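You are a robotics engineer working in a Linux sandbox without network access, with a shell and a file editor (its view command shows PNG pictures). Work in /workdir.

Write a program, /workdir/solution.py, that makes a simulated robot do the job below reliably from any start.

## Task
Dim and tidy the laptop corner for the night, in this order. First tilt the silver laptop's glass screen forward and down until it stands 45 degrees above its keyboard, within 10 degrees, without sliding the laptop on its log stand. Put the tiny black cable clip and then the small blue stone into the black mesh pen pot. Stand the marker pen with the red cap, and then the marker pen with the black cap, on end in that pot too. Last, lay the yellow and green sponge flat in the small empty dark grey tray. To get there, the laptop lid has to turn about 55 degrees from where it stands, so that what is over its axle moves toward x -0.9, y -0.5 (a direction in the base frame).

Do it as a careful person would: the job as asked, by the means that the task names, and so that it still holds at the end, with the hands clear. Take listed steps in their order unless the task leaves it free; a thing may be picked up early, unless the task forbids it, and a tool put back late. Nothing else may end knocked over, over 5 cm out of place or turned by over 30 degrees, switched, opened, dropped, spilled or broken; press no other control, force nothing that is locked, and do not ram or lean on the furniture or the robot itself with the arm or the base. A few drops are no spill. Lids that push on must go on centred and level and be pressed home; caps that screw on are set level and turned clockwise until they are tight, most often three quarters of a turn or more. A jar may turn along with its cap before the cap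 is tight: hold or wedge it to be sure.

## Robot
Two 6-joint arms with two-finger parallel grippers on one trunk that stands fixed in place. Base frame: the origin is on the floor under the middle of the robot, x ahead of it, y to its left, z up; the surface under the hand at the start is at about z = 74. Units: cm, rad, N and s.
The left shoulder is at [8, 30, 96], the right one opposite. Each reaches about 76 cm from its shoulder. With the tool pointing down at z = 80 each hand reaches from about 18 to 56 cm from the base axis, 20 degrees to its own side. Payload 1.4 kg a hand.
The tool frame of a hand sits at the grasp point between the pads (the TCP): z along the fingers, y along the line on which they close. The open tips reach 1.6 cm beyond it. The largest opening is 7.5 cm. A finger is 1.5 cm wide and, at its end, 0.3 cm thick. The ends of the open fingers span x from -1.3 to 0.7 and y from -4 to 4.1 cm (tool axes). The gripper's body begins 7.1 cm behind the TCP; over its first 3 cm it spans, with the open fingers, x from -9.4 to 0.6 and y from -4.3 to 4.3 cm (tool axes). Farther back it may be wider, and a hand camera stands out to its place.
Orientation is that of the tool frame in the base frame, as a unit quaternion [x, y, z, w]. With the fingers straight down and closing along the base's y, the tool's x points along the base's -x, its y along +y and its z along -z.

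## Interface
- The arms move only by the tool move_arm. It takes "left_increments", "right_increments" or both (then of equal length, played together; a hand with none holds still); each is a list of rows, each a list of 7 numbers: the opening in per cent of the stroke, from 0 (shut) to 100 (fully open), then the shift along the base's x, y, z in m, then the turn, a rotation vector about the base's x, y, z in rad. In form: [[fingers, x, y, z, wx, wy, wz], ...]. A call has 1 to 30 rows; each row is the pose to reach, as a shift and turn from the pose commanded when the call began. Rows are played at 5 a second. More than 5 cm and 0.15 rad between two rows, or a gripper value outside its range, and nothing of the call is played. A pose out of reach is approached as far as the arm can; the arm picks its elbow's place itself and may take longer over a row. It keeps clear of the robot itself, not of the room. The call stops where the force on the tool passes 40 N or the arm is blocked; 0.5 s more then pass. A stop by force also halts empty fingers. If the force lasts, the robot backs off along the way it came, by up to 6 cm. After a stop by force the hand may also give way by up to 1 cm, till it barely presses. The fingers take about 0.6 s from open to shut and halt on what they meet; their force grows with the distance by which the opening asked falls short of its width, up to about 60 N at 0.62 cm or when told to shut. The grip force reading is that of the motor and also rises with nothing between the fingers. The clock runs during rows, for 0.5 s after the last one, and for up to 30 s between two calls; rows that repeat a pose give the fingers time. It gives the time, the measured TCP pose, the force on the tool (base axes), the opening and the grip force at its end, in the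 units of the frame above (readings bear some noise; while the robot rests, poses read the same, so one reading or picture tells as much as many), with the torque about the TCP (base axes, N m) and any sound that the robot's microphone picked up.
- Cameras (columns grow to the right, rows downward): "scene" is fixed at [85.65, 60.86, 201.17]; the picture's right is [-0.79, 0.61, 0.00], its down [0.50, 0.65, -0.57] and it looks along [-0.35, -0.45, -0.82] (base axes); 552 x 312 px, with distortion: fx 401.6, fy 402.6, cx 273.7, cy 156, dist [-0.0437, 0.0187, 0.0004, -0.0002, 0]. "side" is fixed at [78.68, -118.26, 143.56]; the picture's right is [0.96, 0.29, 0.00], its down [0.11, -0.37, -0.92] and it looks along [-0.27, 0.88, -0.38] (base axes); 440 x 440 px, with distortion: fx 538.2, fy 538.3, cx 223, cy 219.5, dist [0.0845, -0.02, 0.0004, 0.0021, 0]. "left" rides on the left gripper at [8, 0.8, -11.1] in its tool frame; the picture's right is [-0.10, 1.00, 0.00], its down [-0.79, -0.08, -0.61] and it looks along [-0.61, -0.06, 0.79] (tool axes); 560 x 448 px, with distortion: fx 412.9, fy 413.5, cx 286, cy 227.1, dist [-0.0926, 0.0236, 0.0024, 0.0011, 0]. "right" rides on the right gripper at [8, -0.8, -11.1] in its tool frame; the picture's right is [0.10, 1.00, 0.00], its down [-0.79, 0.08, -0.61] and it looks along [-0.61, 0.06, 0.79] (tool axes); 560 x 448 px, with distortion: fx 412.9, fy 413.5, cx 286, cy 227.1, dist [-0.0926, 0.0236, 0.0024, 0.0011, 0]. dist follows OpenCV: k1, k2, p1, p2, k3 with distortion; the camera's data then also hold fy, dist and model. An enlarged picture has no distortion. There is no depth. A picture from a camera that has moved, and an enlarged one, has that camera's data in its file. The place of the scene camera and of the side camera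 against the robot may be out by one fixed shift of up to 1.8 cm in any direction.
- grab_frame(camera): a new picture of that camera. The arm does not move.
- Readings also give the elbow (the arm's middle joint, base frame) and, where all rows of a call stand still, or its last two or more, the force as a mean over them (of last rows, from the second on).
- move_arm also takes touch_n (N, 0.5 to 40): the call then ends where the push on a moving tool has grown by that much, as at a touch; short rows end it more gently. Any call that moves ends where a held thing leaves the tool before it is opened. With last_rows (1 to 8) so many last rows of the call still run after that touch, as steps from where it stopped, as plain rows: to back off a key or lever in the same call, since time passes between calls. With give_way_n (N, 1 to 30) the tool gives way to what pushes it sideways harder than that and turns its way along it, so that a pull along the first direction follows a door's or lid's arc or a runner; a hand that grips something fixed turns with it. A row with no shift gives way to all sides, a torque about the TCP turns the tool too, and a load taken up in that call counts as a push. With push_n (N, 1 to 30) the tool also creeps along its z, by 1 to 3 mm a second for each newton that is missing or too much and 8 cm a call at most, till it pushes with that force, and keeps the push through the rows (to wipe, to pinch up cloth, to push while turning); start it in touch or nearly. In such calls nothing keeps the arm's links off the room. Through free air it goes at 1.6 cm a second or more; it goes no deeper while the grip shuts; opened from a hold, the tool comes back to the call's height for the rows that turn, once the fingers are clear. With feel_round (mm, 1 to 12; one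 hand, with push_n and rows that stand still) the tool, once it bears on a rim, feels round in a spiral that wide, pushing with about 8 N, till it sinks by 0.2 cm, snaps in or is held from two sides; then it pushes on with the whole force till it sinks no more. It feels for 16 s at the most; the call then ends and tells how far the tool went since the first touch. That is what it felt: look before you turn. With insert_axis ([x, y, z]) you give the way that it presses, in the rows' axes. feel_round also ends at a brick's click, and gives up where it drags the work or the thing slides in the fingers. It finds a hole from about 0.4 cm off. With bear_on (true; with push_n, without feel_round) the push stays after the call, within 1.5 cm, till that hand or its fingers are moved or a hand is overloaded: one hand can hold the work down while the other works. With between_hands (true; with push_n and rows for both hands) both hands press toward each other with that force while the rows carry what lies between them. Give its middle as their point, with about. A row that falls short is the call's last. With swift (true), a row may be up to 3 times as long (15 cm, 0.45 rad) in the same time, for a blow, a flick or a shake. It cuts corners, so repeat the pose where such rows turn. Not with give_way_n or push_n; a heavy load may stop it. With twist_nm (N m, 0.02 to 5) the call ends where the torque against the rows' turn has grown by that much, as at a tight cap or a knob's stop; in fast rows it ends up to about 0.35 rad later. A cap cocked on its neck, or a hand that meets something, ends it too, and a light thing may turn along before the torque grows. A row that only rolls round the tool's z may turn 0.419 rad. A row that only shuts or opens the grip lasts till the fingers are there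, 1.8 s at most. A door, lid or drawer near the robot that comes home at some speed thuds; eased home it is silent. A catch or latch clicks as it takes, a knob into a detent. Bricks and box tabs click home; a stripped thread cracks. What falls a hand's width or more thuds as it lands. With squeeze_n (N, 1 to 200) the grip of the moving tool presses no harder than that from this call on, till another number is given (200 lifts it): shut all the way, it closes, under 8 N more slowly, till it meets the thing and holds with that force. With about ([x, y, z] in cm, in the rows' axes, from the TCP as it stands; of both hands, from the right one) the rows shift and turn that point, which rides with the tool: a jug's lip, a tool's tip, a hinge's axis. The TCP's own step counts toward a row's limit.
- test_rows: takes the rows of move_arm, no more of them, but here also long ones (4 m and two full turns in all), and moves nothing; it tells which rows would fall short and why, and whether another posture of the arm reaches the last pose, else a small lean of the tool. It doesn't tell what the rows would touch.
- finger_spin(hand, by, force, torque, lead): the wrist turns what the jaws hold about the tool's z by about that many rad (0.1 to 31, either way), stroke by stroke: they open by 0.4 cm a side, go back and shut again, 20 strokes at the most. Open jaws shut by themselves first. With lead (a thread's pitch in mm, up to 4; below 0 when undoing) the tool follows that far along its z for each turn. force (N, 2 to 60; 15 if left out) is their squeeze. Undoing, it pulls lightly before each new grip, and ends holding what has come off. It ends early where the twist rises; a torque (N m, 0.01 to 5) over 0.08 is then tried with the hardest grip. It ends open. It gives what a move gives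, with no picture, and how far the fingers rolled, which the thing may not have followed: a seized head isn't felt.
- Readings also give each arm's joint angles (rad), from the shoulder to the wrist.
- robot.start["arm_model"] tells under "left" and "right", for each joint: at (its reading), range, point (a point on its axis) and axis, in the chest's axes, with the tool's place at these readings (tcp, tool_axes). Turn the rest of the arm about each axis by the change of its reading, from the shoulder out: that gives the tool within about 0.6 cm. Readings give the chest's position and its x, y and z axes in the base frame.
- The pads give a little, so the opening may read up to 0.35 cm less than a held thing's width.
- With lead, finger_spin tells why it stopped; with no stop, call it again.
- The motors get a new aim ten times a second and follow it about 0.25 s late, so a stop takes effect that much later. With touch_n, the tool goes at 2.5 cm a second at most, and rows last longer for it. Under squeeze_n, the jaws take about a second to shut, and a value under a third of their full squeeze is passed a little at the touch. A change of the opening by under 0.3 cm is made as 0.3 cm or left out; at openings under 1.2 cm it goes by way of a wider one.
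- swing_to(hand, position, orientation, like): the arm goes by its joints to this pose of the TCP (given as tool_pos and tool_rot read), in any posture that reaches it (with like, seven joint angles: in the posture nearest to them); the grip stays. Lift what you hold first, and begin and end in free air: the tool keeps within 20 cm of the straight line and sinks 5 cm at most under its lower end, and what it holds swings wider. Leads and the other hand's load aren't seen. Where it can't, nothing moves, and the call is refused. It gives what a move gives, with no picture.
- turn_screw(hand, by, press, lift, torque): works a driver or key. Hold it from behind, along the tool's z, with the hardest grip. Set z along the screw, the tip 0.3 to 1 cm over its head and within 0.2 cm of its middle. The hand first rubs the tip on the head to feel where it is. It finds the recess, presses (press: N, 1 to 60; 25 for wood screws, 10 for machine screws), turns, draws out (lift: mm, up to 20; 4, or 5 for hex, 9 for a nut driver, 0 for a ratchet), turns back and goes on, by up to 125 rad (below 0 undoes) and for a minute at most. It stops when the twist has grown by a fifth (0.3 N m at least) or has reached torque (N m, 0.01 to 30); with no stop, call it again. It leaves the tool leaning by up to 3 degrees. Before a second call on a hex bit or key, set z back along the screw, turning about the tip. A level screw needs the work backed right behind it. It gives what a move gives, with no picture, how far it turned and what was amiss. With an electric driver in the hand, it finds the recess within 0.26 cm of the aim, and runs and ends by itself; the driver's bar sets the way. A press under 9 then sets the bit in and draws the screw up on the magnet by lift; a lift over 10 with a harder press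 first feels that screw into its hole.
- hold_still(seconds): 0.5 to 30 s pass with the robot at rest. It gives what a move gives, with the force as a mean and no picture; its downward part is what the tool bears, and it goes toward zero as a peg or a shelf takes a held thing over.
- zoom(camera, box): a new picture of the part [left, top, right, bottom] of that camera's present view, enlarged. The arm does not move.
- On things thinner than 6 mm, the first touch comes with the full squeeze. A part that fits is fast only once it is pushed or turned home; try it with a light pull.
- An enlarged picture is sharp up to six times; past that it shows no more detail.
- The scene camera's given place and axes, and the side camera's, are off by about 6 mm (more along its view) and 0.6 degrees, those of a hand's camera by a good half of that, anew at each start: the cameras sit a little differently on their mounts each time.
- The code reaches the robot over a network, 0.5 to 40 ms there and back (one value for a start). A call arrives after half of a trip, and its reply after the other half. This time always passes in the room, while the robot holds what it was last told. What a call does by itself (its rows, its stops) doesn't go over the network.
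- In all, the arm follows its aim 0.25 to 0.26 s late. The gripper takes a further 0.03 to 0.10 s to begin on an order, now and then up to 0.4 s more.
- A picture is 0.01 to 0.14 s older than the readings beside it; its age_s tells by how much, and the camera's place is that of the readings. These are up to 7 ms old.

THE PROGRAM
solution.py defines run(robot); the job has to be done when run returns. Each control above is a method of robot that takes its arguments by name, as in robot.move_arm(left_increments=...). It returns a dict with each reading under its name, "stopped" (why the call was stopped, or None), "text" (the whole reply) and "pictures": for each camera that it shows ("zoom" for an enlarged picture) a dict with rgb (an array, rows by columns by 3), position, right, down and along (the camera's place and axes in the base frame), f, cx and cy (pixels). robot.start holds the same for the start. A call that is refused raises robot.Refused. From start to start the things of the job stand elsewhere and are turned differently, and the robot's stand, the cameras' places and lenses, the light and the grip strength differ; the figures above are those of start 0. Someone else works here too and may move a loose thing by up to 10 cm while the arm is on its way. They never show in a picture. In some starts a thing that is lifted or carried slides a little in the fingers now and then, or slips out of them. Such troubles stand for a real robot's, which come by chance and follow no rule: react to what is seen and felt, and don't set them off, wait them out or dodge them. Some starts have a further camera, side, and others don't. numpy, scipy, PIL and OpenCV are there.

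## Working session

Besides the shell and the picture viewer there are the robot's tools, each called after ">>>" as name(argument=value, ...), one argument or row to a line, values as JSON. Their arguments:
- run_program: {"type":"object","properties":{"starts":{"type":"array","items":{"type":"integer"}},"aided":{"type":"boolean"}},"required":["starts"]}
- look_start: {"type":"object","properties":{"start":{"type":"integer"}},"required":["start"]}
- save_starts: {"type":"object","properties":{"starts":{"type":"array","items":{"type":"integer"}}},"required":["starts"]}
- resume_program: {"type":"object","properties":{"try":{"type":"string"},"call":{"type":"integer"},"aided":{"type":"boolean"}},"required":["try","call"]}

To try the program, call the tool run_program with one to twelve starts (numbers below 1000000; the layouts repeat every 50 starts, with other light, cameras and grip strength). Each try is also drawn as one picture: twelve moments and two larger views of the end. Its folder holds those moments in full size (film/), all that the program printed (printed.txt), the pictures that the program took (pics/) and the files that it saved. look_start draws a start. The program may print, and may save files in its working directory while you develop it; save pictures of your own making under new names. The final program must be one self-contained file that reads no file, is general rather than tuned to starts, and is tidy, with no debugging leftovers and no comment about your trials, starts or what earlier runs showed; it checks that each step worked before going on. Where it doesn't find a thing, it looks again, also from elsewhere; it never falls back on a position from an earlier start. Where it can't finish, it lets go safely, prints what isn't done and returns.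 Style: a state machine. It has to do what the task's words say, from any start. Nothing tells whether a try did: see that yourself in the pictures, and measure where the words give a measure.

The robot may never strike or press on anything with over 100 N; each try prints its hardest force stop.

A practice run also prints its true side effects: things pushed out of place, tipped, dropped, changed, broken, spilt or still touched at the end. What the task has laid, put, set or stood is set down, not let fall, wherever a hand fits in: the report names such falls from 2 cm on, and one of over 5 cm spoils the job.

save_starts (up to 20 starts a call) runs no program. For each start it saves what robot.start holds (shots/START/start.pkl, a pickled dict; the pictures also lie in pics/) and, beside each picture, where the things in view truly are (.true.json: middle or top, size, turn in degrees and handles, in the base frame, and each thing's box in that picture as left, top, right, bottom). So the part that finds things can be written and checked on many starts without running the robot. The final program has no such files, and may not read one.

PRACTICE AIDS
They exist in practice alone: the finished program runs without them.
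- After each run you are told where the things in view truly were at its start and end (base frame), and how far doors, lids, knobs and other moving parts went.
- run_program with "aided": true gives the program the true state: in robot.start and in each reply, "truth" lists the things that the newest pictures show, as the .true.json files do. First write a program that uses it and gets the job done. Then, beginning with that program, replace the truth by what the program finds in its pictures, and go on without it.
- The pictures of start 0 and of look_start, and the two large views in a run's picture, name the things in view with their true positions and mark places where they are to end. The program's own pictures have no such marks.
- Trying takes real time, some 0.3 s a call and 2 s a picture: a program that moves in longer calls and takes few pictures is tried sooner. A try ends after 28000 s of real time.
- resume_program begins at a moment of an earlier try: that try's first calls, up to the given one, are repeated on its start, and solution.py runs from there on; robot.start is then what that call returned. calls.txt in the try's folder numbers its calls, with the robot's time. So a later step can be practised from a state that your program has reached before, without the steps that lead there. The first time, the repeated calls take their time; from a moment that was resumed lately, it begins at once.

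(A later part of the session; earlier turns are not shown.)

```bash
cd /workdir && cat src/p3_vision.py
```

```text
# ----------------------------------------------------------------------------------- things

@dataclass(frozen=True, eq=False)
class Part:
    """A convex part of a thing."""
    points: np.ndarray
    colour: str = None               # the map that shows its inside ...
    cue: str = "light"               # ... and the one that rises across its outline
    say: float = 1.0                 # its weight in the thing's match


@dataclass(frozen=True, eq=False)
class Kind:
    """What a thing looks like, in its own axes; its plainest part comes first."""
    name: str
    parts: tuple
    size: tuple
    yaws: int = 1                    # how many directions are tried in a search ...
    period: float = np.pi            # ... over this angle, after which it looks the same

    @property
    def points(self):
        return np.vstack([part.points for part in self.parts])


MARKER_AXIS, MARKER_END, MARKER_RADIUS = 0.9, 6.72, 0.95
POT_RADIUS, POT_WALL, POT_FLOOR, POT_RIM, POT_HEIGHT = 4.05, 0.22, 0.4, 9.15, 9.8
TRAY_FLOOR = 0.3
LID_LENGTH, LID_WIDTH, HINGE_HEIGHT = 22.2, 33.0, 84.7
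SCREEN_BOTTOM, SCREEN_TOP, SCREEN_WIDTH = 2.0, 21.6, 32.1
PAGE_BOTTOM, PAGE_TOP = 2.6, 19.9                         # the white page on the screen
BARREL = rod(-6.03, 1.92, 0.84, MARKER_AXIS)


def marker_kind(name, colour):
    """A marker lies along x with its cap ahead; a plug of the cap's colour ends its white barrel."""
    parts = (Part(rod(1.95, 6.66, MARKER_RADIUS, MARKER_AXIS), colour, "blue light"),
             Part(rod(-MARKER_END, -6.03, 0.8, MARKER_AXIS), colour, "blue light", say=0.3),
             Part(BARREL, cue="tone", say=0.7))
    return Kind(name, parts, (13.5, 1.9, 1.85), yaws=48, period=2 * np.pi)


CLIP = Kind("cable clip", (Part(slab(2.1, 1.5, 0.3, 0.2, 1.05, x=0.05), "black"),
                           Part(slab(0.45, 1.36, 0.2, 1.05, 2.1, x=0.8), say=0.5)),
            (2.2, 1.6, 2.3), yaws=12, period=2 * np.pi)
PEBBLE = np.r_[slab(3.3, 2.6, 1.25, 0.5, 1.6), slab(2.7, 2.0, 0.95, 0.05, 2.2)]
STONE = Kind("blue stone", (Part(PEBBLE, "blue", "red light"),), (3.4, 2.8, 2.4), yaws=6)
RED_MARKER = marker_kind("marker with the red cap", "red")
BLACK_MARKER = marker_kind("marker with the black cap", "black")
MARKERS = (RED_MARKER, BLACK_MARKER)
SPONGE = Kind("sponge", (Part(slab(9.5, 6.5, 0.8, 0.1, 3.0), "sponge", "blue light"),), (9.5, 6.5, 3.2), yaws=12)
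TRAY = Kind("tray", (Part(slab(12.9, 8.4, 0.75, 0.1, 1.4), "grey"),), (12.9, 8.4, 1.5), yaws=18)
POT = Kind("pen pot", (Part(disc(POT_RADIUS, 0.0, 0.9), "mesh"), Part(disc(POT_RADIUS, POT_RIM, POT_HEIGHT), "mesh")),
           (8.1, 8.1, POT_HEIGHT))
# The lid's axes: x from the hinge to the top edge, y along the hinge, z out of its back.
SCREEN = np.array(list(product((SCREEN_BOTTOM, SCREEN_TOP), (-SCREEN_WIDTH / 2, SCREEN_WIDTH / 2), (0.0,))))
LID = Kind("laptop lid", (Part(SCREEN, "glow", "gloom"),), (LID_LENGTH, LID_WIDTH, 0.5))
DESK_KINDS = (POT, SPONGE, TRAY, RED_MARKER, BLACK_MARKER, STONE, CLIP)

# How far the five numbers of a thing's state may be from where they were first thought to be.
ON_DESK = np.array([30.0, 30.0, 0.03, 1.0, 1e-3])
ON_STAND = np.array([30.0, 30.0, 0.3, 1.0, 1.0])


def thing_pose(state):
    """A thing's pose from its x, y, z, its yaw and the angle by which its x axis is raised."""
    return shift(*state[:3]) @ turn(z=state[3]) @ turn(y=-state[4])


@dataclass(eq=False)
class Thing:
    """A thing at one place. When it has moved, a new Thing takes over."""
    kind: Kind
    state: np.ndarray

    def __post_init__(self):
        self.state = np.array(self.state, float)
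        self.leeway = ON_STAND if self.kind is LID else ON_DESK
        self.expected = np.r_[self.state[:2], HINGE_HEIGHT if self.kind is LID else DESK, self.state[3:]]

    @property
    def pose(self):
        return thing_pose(self.state)

    @property
    def motion(self):
        """How it shifts and turns with each number of its state (6 x 5)."""
        motion = np.eye(6, 5)
        motion[3:, 3:] = np.c_[UP, toward(self.state[3] - np.pi / 2)]
        return motion

    def copy(self):
        return Thing(self.kind, self.state)

    def distance(self, other):
        return np.linalg.norm(self.state[:2] - other.state[:2])

    def resembles(self, other):
        """Whether this may be the other, seen by a camera whose place is only roughly known."""
        turned = wrapped(self.state[3] - other.state[3], self.kind.period)
        return self.distance(other) < 6 and (abs(turned) < 0.4 or self.kind is STONE)

    def covers(self, point, margin):
        return np.all(np.abs(apply(invert(self.pose), point)[:2]) < np.array(self.kind.size[:2]) / 2 + margin)


@dataclass
class Outline:
    """Points of a thing, in its axes, with the edges that a picture shows for them."""
    points: np.ndarray
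    normals: np.ndarray
    pixels: np.ndarray
    parts: np.ndarray                # the part that each point belongs to
    tried: np.ndarray                # for each part, how many points were in view
    shown: float                     # the share of the whole outline that is in view


# --------------------------------------------------------------------------------- pictures

CELL = 0.3
MAP_X, MAP_Y = np.meshgrid(12 + CELL * np.arange(216), -66 + CELL * np.arange(270))
EDGE_NOISE = 2.0


def ramp(values, low, high):
    return np.clip((np.float32(values) - low) / (high - low), 0, 1)


def sample(image, pixels, outside=0):
    """The image's values at these pixels (an array of any shape that ends in column, row)."""
    flat = np.clip(pixels.reshape(len(pixels), -1, 2), -9, 9999).astype(np.float32)
    values = cv2.remap(image, flat[..., 0], flat[..., 1], cv2.INTER_LINEAR, borderValue=outside)
    return values.reshape(pixels.shape[:-1] + image.shape[2:])


def slope(image):
    smooth = cv2.GaussianBlur(image, (0, 0), 1.2)
    return np.dstack([cv2.Sobel(smooth, -1, *order) / 8 for order in ((1, 0), (0, 1))])


def hull(pixels):
    return cv2.convexHull(np.clip(pixels, -5000, 5000).astype(np.float32))


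def round_brush(radius):
    return cv2.getStructuringElement(cv2.MORPH_ELLIPSE, (2 * radius + 1,) * 2)


def project(lens, camera, points):
    local = apply(invert(camera), points)
    return local[..., :2] / np.maximum(local[..., 2:], 1.0) * lens.diagonal()[:2] + lens[:2, 2]


def along_hull(points, pixels):
    """Evenly spread points on the outline of a convex part, and the outline's normals there."""
    start = cv2.convexHull(pixels.astype(np.float32), returnPoints=False)[:, 0]
    end = np.roll(start, -1)
    sides = pixels[end] - pixels[start]
    lengths = np.linalg.norm(sides, axis=1) + 1e-6
    way = np.r_[0, np.cumsum(lengths)]
    count = int(np.clip(way[-1] / 6, 14, 100))
    spots = (np.arange(count) + 0.5) * way[-1] / count
    side = np.searchsorted(way, spots) - 1
    share = ((spots - way[side]) / lengths[side])[:, None]
    normals = sides[side, ::-1] * [1, -1] / lengths[side, None]
    return points[start[side]] * (1 - share) + points[end[side]] * share, normals


def silhouette(arm, camera, parts, margin):
    """The pixels that these convex parts cover, with a margin."""
    mask = np.zeros(arm.picture_size, np.uint8)
    for part in parts:
        cv2.fillConvexPoly(mask, hull(project(arm.lens, camera, part)).astype(np.int32), 1)
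    return cv2.dilate(mask, round_brush(margin)).astype(np.float32)


def hand_mask(arm, width, load=()):
    """The pixels that the hand and its load (convex parts in tool axes) may hide."""
    parts = [[(x, side * (width / 2 + y), z) for z, edge, thick in pair
              for x in (edge, FINGER_EDGE) for y in (0, thick)]
             for side in (-1, 1) for pair in zip(FINGER, FINGER[1:])]
    parts.append(list(product((-9.7, FINGER_EDGE), (-6, 6), (-5.9, -8))))
    mask = silhouette(arm, arm.camera_mount(), (*parts, *load), int(6 + 30 * arm.mount_leeway))
    mask[:3] = mask[-3:] = mask[:, :3] = mask[:, -3:] = 1
    return mask


class View:
    """A picture of a hand's camera, with its colours taken relative to the desk's."""

    def __init__(self, arm, picture, load=()):
        self.arm, self.joints, self.width, self.load = arm, arm.joints, arm.width, load
        self.play = np.zeros(6)
        self.outlines = {}
        self.maps = {}
        self.reset()
        rgb = cv2.undistort(picture["rgb"], arm.lens, np.array(picture.get("dist", np.zeros(5)), float))
        self.rgb = cv2.GaussianBlur(rgb, (0, 0), 1.0)
        self.desk_colour = arm.desk_colour = self.find_desk_colour()

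    def reset(self):
        """Takes the camera's place and the hidden pixels from the arm's present calibration."""
        values = np.r_[self.arm.errors, self.play]
        self.camera, self.motion = self.locate(values), derivative(self.locate, values)
        self.hidden = hand_mask(self.arm, self.width, self.load)

    def locate(self, values):
        errors, play = values[:ARM_ERRORS], values[ARM_ERRORS:]
        return self.arm.tool(self.joints, play, errors) @ self.arm.camera_mount(errors)

    def hide(self, points):
        self.hidden = np.maximum(self.hidden, silhouette(self.arm, self.camera, [points], 5))

    def project(self, points):
        return project(self.arm.lens, self.camera, points)

    def rays(self, pixels):
        return np.c_[pixels, np.ones(len(pixels))] @ np.linalg.inv(self.arm.lens).T @ self.camera[:3, :3].T

    def find_desk_colour(self):
        rows, columns = 4 * np.array(np.nonzero(self.hidden[::4, ::4] == 0))
        rays = self.rays(np.c_[columns, rows])
        spots = self.camera[:3, 3] + rays * (DESK - self.camera[2, 3]) / np.minimum(rays[:, 2:], -0.01)
        on_desk = (spots[:, 0] > 18) & (spots[:, 0] < 64) & (np.abs(spots[:, 1] + 25) < 32)
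        if on_desk.sum() < 1500:
            return self.arm.desk_colour
        colours = self.rgb[rows[on_desk], columns[on_desk]].astype(float)
        brightness = colours[:, 2]
        return np.median(colours[brightness >= 0.8 * np.percentile(brightness, 80)], axis=0) + 1

    def map(self, name):
        """For each pixel, from 0 to 1, how well it has the named colour or quality."""
        if name not in self.maps:
            red, green, blue = cv2.split((self.rgb / self.desk_colour + 0.02).astype(np.float32))
            neutral = ramp(green / blue, 1.45, 1.25) * ramp(red / green, 1.6, 1.35)
            recipes = {
                "light": lambda: (red + green + blue) / 3,
                "red light": lambda: red,
                "blue light": lambda: blue,
                "gloom": lambda: ramp(self.rgb[..., 2], 150, 0),
                "glow": lambda: ramp(self.rgb.min(axis=2), 170, 220),
                "tone": lambda: np.log(self.rgb.astype(np.float32) + 12),
                "slope": lambda: slope(np.log(red + green + blue + 0.1)),
                "red": lambda: ramp(red / green, 1.4, 1.9) * ramp(green / blue, 1.6, 1.3) * ramp(red, .2, .35),
                "sponge": lambda: ramp(green / blue, 1.15, 1.35) * ramp(red / green, 1.55, 1.35) * ramp(blue, .6, .45),
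                "no sponge": lambda: 1 - self.map("sponge"),
                "white": lambda: ramp(blue, .4, .6),
                "blueness": lambda: np.log(cv2.blur(blue, (5, 5)) / cv2.blur(red, (5, 5))),
                "grey": lambda: ramp(np.maximum(red, green), .68, .5) * neutral,
                "black": lambda: ramp(np.maximum(red, green), .55, .35) * neutral,
                "mesh": lambda: ramp(cv2.blur(green, (7, 7)), .8, .6),
                "blue": lambda: ramp(green, .65, .45) * ramp(blue / red, 1.0, 1.25),
                "desk": lambda: ramp(blue, .42, .58) * ramp(blue, 1.5, 1.3) * ramp(red / blue, 1.6, 1.35),
            }
            self.maps[name] = recipes[name]()
        return self.maps[name]

    def outline(self, thing, reach):
        """Looks for an edge within `reach` pixels of each of many points round a thing."""
        pose, parts = thing.pose, thing.kind.parts
        projected = [self.project(apply(pose, part.points)) for part in parts]
        hulls = [hull(pixels) for pixels in projected]
        pieces, tried, total = [], np.zeros(len(parts)), 0
        for index, part in enumerate(parts):
            points, normals = along_hull(part.points, projected[index])
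            pixels = self.project(apply(pose, points))
            bare = np.array([all(cv2.pointPolygonTest(other, pixel, True) < 1.5
                                 for other in hulls[:index] + hulls[index + 1:]) for pixel in pixels.tolist()])
            offsets, found, in_view = self.edges(part.cue, pixels, normals, reach)
            found, in_view = found & bare, in_view & bare
            pieces.append((points[found], normals[found], (pixels + offsets[:, None] * normals)[found],
                           np.full(found.sum(), index)))
            tried[index], total = in_view.sum(), total + bare.sum()
        return Outline(*map(np.concatenate, zip(*pieces)), tried, tried.sum() / max(total, 1))

    def edges(self, cue, pixels, normals, reach):
        """Along each normal: where the cue rises most, whether that is an edge, whether in view."""
        across = np.arange(-reach - 3, reach + 3.1, 0.5)
        along = np.arange(-2, 3)[:, None] * (normals[:, ::-1] * [1, -1])[:, None, None]
        grid = pixels[:, None, None] + across[:, None, None] * normals[:, None, None] + along
        profile = sample(self.map(cue), grid).mean(axis=2)
        hidden = sample(self.hidden, grid, outside=1).max(axis=2) > 0
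        middle, each = len(across) // 2, np.arange(len(pixels))
        shown = ~hidden[:, middle - 6:middle + 7].any(axis=1)
        inner, outer, across = profile[:, :-8], profile[:, 8:], across[4:-4]
        if cue == "tone":
            rise = np.linalg.norm(outer - inner, axis=2)
        else:
            rise = (outer - inner) * (inner < 0.55) / (profile.max(axis=1, keepdims=True) + 0.1)
        rise = rise * ~(hidden[:, :-8] | hidden[:, 8:])
        best = np.argmax(rise * (1 - 0.5 * (across / (reach + 1)) ** 2), axis=1)
        inside = np.clip(best, 1, len(across) - 2)
        before, peak, after = (rise[each, inside + k] for k in (-1, 0, 1))
        fraction = np.clip(0.5 * (before - after) / np.minimum(before - 2 * peak + after, -1e-6), -1, 1)
        return across[inside] + 0.5 * fraction, (peak > 0.12) & (best == inside) & shown, shown

    def misfit(self, outline, thing):
        """How many pixels each point lies off its edge, and how that grows with the thing's state
        and as the camera shifts and turns."""
        points = apply(thing.pose, outline.points)
        local = apply(invert(self.camera), points)
        scaled = outline.normals * self.arm.lens.diagonal()[:2]
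        rate = np.c_[scaled, -(scaled * local[:, :2]).sum(axis=1) / local[:, 2]] / local[:, 2:]
        rate = rate @ self.camera[:3, :3].T
        errors = ((self.project(points) - outline.pixels) * outline.normals).sum(axis=1)
        return (errors, np.c_[rate, np.cross(points - thing.state[:3], rate)] @ thing.motion,
                -np.c_[rate, np.cross(points - self.camera[:3, 3], rate)])

    def rim_bands(self, place, offsets):
        """For a pot at each offset from a place: how many short arcs of its rim show as a plain band
        between two edges, and how many are in view."""
        angles = np.linspace(0, 2 * np.pi, 120, endpoint=False)
        rings = place + np.array([np.c_[radius * np.cos(angles), radius * np.sin(angles), np.full(120, z)]
                                  for radius in (POT_RADIUS, POT_RADIUS - POT_WALL) for z in (POT_RIM, POT_HEIGHT)])
        pixels = self.project(rings)
        normals = np.gradient(pixels.mean(axis=0), axis=0)[:, ::-1] * [1, -1]
        normals /= np.linalg.norm(normals, axis=1, keepdims=True) + 1e-6
        order = (pixels * normals).sum(axis=2).argsort(axis=0)
        at = self.project(rings[order[[0, -1]], np.arange(120)] + offsets[:, None, None])
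        arcs = (len(offsets), 2, -1, 5)
        shown = (sample(self.hidden, at, outside=1) == 0).reshape(arcs).all(axis=(1, 3))
        rise = (sample(self.map("slope"), at) * normals).sum(axis=3).reshape(arcs).mean(axis=3)
        band = sample(self.map("light"), at.mean(axis=1)).reshape(len(offsets), -1, 5)
        plain = ramp(band.max(axis=2), 0.8, 0.5) * ramp(band.std(axis=2), 0.08, 0.03)
        return (np.tanh(np.abs(rise) / 0.04).prod(axis=1) * plain * shown).sum(axis=1), shown.sum(axis=1)

    def colours(self, thing, part):
        """How well points inside a thing's part, where they are in view, have its colour."""
        pixels = self.project(apply(thing.pose, part.points))
        inner = pixels.mean(axis=0) + np.array([.2, .45, .7])[:, None, None] * (pixels - pixels.mean(axis=0))
        return sample(self.map(part.colour), inner)[sample(self.hidden, inner, outside=1) == 0]

    def sees(self, thing):
        """The share of a thing's corners that lie in the clear part of the picture."""
        corners = apply(thing.pose, thing.kind.points)
        return np.mean(sample(self.hidden, self.project(corners), outside=1) == 0)


def weights(errors, scale):
    """Weights that give little say to edges which lie far off."""
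    return 1 / (1 + (errors / scale) ** 2) / EDGE_NOISE ** 2


def refine(thing, views, reaches, leeway):
    """Moves a thing, within a leeway round where it is, till its outline fits these pictures."""
    start = thing.state.copy()
    for reach in reaches:
        outlines = [view.outline(thing, reach) for view in views]
        for _ in range(3):
            matrix, pull = np.diag(leeway ** -2.0), (thing.state - start) / leeway ** 2
            for view, outline in zip(views, outlines):
                errors, rows, _ = view.misfit(outline, thing)
                weighted = rows.T * weights(errors, max(reach / 3, 1))
                matrix, pull = matrix + weighted @ rows, pull + weighted @ errors
            thing.state -= np.linalg.solve(matrix, pull)
    return thing


def match(thing, views):
    """From 0 to 1, how well these pictures bear out a thing's edges and colour."""
    count = len(thing.kind.parts)
    support, tried, shown = np.zeros(count), np.zeros(count), 0.0
    for view in views:
        outline = view.outline(thing, 4)
        scale = view.arm.lens[0, 0] / np.linalg.norm(thing.state[:3] - view.camera[:3, 3])
        near = np.exp(-(view.misfit(outline, thing)[0] / max(0.15 * scale, 2.2)) ** 4)
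        support += np.bincount(outline.parts, near, count)
        tried += outline.tried
        shown += outline.shown
    coloured = [part for part, count in zip(thing.kind.parts, tried) if part.colour and count >= 6]
    if not coloured:
        return 0.0
    colours = np.concatenate([view.colours(thing, coloured[0]) for view in views] + [[0.0]])
    say = np.minimum(tried, 8) * [part.say for part in thing.kind.parts]
    edges = (support / np.maximum(tried, 1)) @ say / say.sum()
    return edges * min(1.0, colours.mean() / 0.6) * min(1.0, shown + 0.45)


def fit_rim(pot, views, span, lift=0.0):
    """Moves the pot, by up to `span` sideways and `lift` up or down, to where these pictures show its
    rim best, and tells from 0 to 1 how well they show it there."""
    for step in (0.16, 0.05):
        level, upright = (step * np.arange(-round(limit / step), round(limit / step) + 1) for limit in (span, lift))
        offsets = np.array(list(product(level, level, upright)))
        bands, shown = np.sum([view.rim_bands(pot.state[:3], offsets) for view in views], axis=0)
        quality = bands / (0.8 * shown + 2)
        pot.state[:3] += offsets[quality.argmax()]
        span, lift = 0.2, min(lift, 0.15)
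    return quality.max()


def fit(thing, views, leeway):
    """Moves a thing to where these pictures show it, near where it is, and tells how well they show it."""
    if thing.kind is POT:
        return fit_rim(thing, views, 1.8, min(2 * leeway[2], 0.8))
    return match(refine(thing, views, (12, 7, 4), leeway), views)


def from_above(views, colour, height):
    """For each view, a colour laid on a level plane in the cells of the desk's map, and where it shows."""
    cells = np.dstack([MAP_X, MAP_Y, np.full(MAP_X.shape, height)])
    pixels = [view.project(cells) for view in views]
    return (np.array([sample(view.map(colour), at) for view, at in zip(views, pixels)]),
            np.array([1 - sample(view.hidden, at, outside=1) for view, at in zip(views, pixels)]))


def evidence(views, colour, height):
    """For each cell of the map, from -1 to 1, whether the views agree that it has this colour."""
    values, shown = from_above(views, colour, height)
    return ((2 * values - 1) * shown).sum(axis=0) / np.maximum(shown.sum(axis=0), 1)


@lru_cache(maxsize=None)
def footprint(kind, yaw):
    """The spectrum of a filter that gives 1 where a thing lies on the map with bare desk round it."""
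    middle = np.array(MAP_X.shape[::-1]) // 2
    kernel = np.zeros(MAP_X.shape, np.float32)
    for part, weight in zip(kind.parts, (0.7, 0.3) if kind in MARKERS else (1.0,)):
        inside = np.zeros(kernel.shape, np.uint8)
        corners = hull(apply(turn(z=yaw), part.points)[:, :2] / CELL + middle)
        cv2.fillConvexPoly(inside, (corners * 16).astype(np.int32), 1, shift=4)
        distance = cv2.distanceTransform(1 - inside, cv2.DIST_L2, 3) * CELL
        ring = (distance > 0.5) & (distance < 1.3)
        kernel += weight * (inside / inside.sum() - ring / ring.sum()) / 2
    return fft.rfft2(fft.ifftshift(kernel)).conj()


def search(kind, views, most=5):
    """The places on the desk where these pictures may show a thing, as (match, Thing), the best first."""
    body = kind.parts[0]
    levels = (0.5, 4.5, 8.5) if kind is POT else (body.points[:, 2].mean(),)
    seen = fft.rfft2(np.min([evidence(views, body.colour, DESK + level) for level in levels], axis=0))
    yaws = np.arange(kind.yaws) * kind.period / kind.yaws
    scores = np.array([fft.irfft2(seen * footprint(kind, yaw)) for yaw in yaws])
    best, finds = scores.max(axis=0), []
    for _ in range(most):
        cell = np.unravel_index(best.argmax(), best.shape)
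        if best[cell] < 0.3:
            break
        best[np.hypot(MAP_X - MAP_X[cell], MAP_Y - MAP_Y[cell]) < 0.6 * kind.size[1] + 1] = 0
        yaw = yaws[scores[:, cell[0], cell[1]].argmax()]
        seeds = [Thing(kind, (MAP_X[cell], MAP_Y[cell], DESK, yaw + extra, 0))
                 for extra in np.arange(0, kind.period - 0.1, np.pi / 2 if kind is CLIP else np.pi)]
        useful = sorted(views, key=lambda view: -view.sees(seeds[0]))[:5]
        leeway = np.array([1.0, 1.0, 0.6 if len(views) == 1 else 0.1, 0.4, 1e-3])
        options = [(fit(seed, useful, leeway), seed) for seed in seeds]
        finds.append(max(options, key=lambda option: option[0]))
    return sorted(finds, key=lambda find: -find[0])


def search_lid(view):
    """The lid whose lit screen fits this picture best, as (match, Thing), or (0, None)."""
    lit = ((view.map("glow") > 0.5) & (view.hidden == 0)).astype(np.uint8)
    border = cv2.dilate(view.hidden, round_brush(3))
    middle = np.array([PAGE_TOP + PAGE_BOTTOM, 0]) / 2
    half = np.array([PAGE_TOP - PAGE_BOTTOM, SCREEN_WIDTH]) / 2
    finds = [(0.0, None)]
    for contour in cv2.findContours(lit, cv2.RETR_EXTERNAL, cv2.CHAIN_APPROX_NONE)[0]:
        area, pixels = cv2.contourArea(contour), contour[::4, 0].astype(float)
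        rays = view.rays(pixels[sample(border, pixels) == 0])
        if area < 4000 or len(rays) < 30:
            continue

        def off_the_page(state):
            back = invert(thing_pose(state))
            eye, slant = apply(back, view.camera[:3, 3]), rays @ back[:3, :3].T
            depth = -eye[2] / slant[:, 2]
            outside = (np.abs(eye[:2] + depth[:, None] * slant[:, :2] - middle) - half).max(axis=1)
            return np.r_[outside * 50 / np.abs(depth), 3 * (state[2] - HINGE_HEIGHT)]

        ray = view.rays(pixels.mean(axis=0)[None])[0]
        centre = view.camera[:3, 3] + ray * view.arm.lens[0, 0] * np.sqrt(3 * half.prod() / area)
        for angle, slant in product((50 * DEG, 100 * DEG), (-0.5, 0.0, 0.5)):
            yaw = np.arctan2(-ray[1], -ray[0]) % (2 * np.pi) + slant
            hinge = centre - middle[0] * np.cos(angle) * toward(yaw)
            state = least_squares(off_the_page, (*hinge[:2], HINGE_HEIGHT, yaw, angle),
                                  loss="soft_l1", f_scale=0.3, max_nfev=40).x
            if 0.2 < state[4] < 2.3 and abs(state[2] - HINGE_HEIGHT) < 3:
                state[3] %= 2 * np.pi
                lid = refine(Thing(LID, state), [view], (12, 7, 4), np.array([3, 3, 1.5, 0.2, 0.2]))
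                finds.append((match(lid, [view]), lid))
    return max(finds, key=lambda find: find[0])


def search_pot_floor(views, pot, stone_is_in):
    """Where the clip and the stone show on the pot's floor, as seen from its middle."""
    spots = np.array([spot for spot in product(np.arange(-2.6, 2.7, 0.2), repeat=2) if np.hypot(*spot) < 2.7])
    patch = np.r_[disc(1.0, 0, 0)[:32:4], disc(0.5, 0, 0)[:32:4]]

    def relative(colour, radius, height):
        points = pot.state[:3] + np.c_[spots, np.full(len(spots), POT_FLOOR + height)][:, None] + radius * patch
        values = [sample(view.map(colour), view.project(points)).mean(axis=1) for view in views]
        return np.mean(values, axis=0)

    found, light = {}, relative("light", 0.7, 0.7)
    if stone_is_in:
        blueness = relative("blueness", 1.1, 1.4)
        if blueness.max() - np.percentile(blueness, 25) > 0.1:
            found[STONE] = spots[blueness.argmax()]
    clear = np.linalg.norm(spots - found.get(STONE, 99), axis=1) > 2.2
    if light[clear].min() < 0.85 * np.median(light):
        found[CLIP] = spots[clear][light[clear].argmin()]
    return found


def search_standing(kind, foot_end, views, pot):
    """How well these pictures show a marker that stands in the pot, and points along its axis."""
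    feet = np.array([foot for foot in product(*[np.arange(-3, 3.1, 0.5)] * 2, (0, 1.2, 2.4)) if np.hypot(*foot[:2]) < 3.1])
    feet = feet + POT_FLOOR * UP
    rests = np.array([radius * toward(angle) + POT_HEIGHT * UP
                      for radius, count in ((2.9, 36), (1.9, 12), (0.8, 5)) for angle in np.arange(count) * 2 * np.pi / count])
    axes = (rests - feet[:, None]).reshape(-1, 1, 3)
    axes /= np.linalg.norm(axes, axis=2, keepdims=True)
    along = np.linspace(0.4, 2 * MARKER_END - 0.4, 18)
    points = pot.state[:3] + np.repeat(feet, len(rests), axis=0)[:, None] + along[:, None] * axes
    coloured = np.abs(foot_end * (MARKER_END - along) + 2) > 4
    total, seen = 0, 0
    for view in views:
        across = np.cross(axes, points[:, :1] - view.camera[:3, 3])
        across /= np.linalg.norm(across, axis=2, keepdims=True)
        pixels = [view.project(points + offset * across) for offset in (-0.5, 0.5, -1.25, 1.25)]
        inside = [np.where(coloured, sample(view.map(kind.parts[0].colour), at), sample(view.map("white"), at))
                  for at in pixels[:2]]
        tones = [sample(view.map("tone"), at) for at in pixels]
        steps = [np.tanh(np.linalg.norm(tones[side] - tones[side + 2], axis=2) / 0.5) for side in (0, 1)]
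        shown = sample(view.hidden, pixels[0], outside=1) == 0
        total += (np.minimum(*inside) * (steps[0] + steps[1]) / 2 * shown).sum(axis=1)
        seen += shown.sum(axis=1)
    quality = total / np.maximum(seen, 0.6 * len(along) * len(views))
    return quality.max(), points[quality.argmax()]


def find_fingertips(views):
    """Corrects a camera's place on its hand by where these pictures show the open fingers' tips."""
    arm = views[0].arm
    brightest = np.sort([view.map("light") for view in views], axis=0)[-2]
    tips = np.array([(FINGER_EDGE, side * (views[0].width / 2 + 0.23), TIP) for side in (-1, 1)])
    seen = []
    for guess in project(arm.lens, arm.mount, tips).astype(int):
        left, top = guess - 50
        _, labels = cv2.connectedComponents((brightest[top:top + 100, left:left + 100] < 0.6).astype(np.uint8))
        rows, columns = np.nonzero(labels == np.bincount(labels[-1], labels[-1] > 0).argmax())
        if not 5 < rows.min() < 90 or columns[rows < rows.min() + 10].std() > 5:
            return
        seen.append((left + columns[rows < rows.min() + 3].mean(), top + rows.min() - 0.5))
    offset = least_squares(lambda by: (project(arm.lens, shift(*by) @ arm.mount, tips) - seen).ravel(),
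                           np.zeros(3)).x
    if np.linalg.norm(offset) < 2:
        arm.mount, arm.mount_leeway = shift(*offset) @ arm.mount, 0.1
        for view in views:
            view.reset()
```

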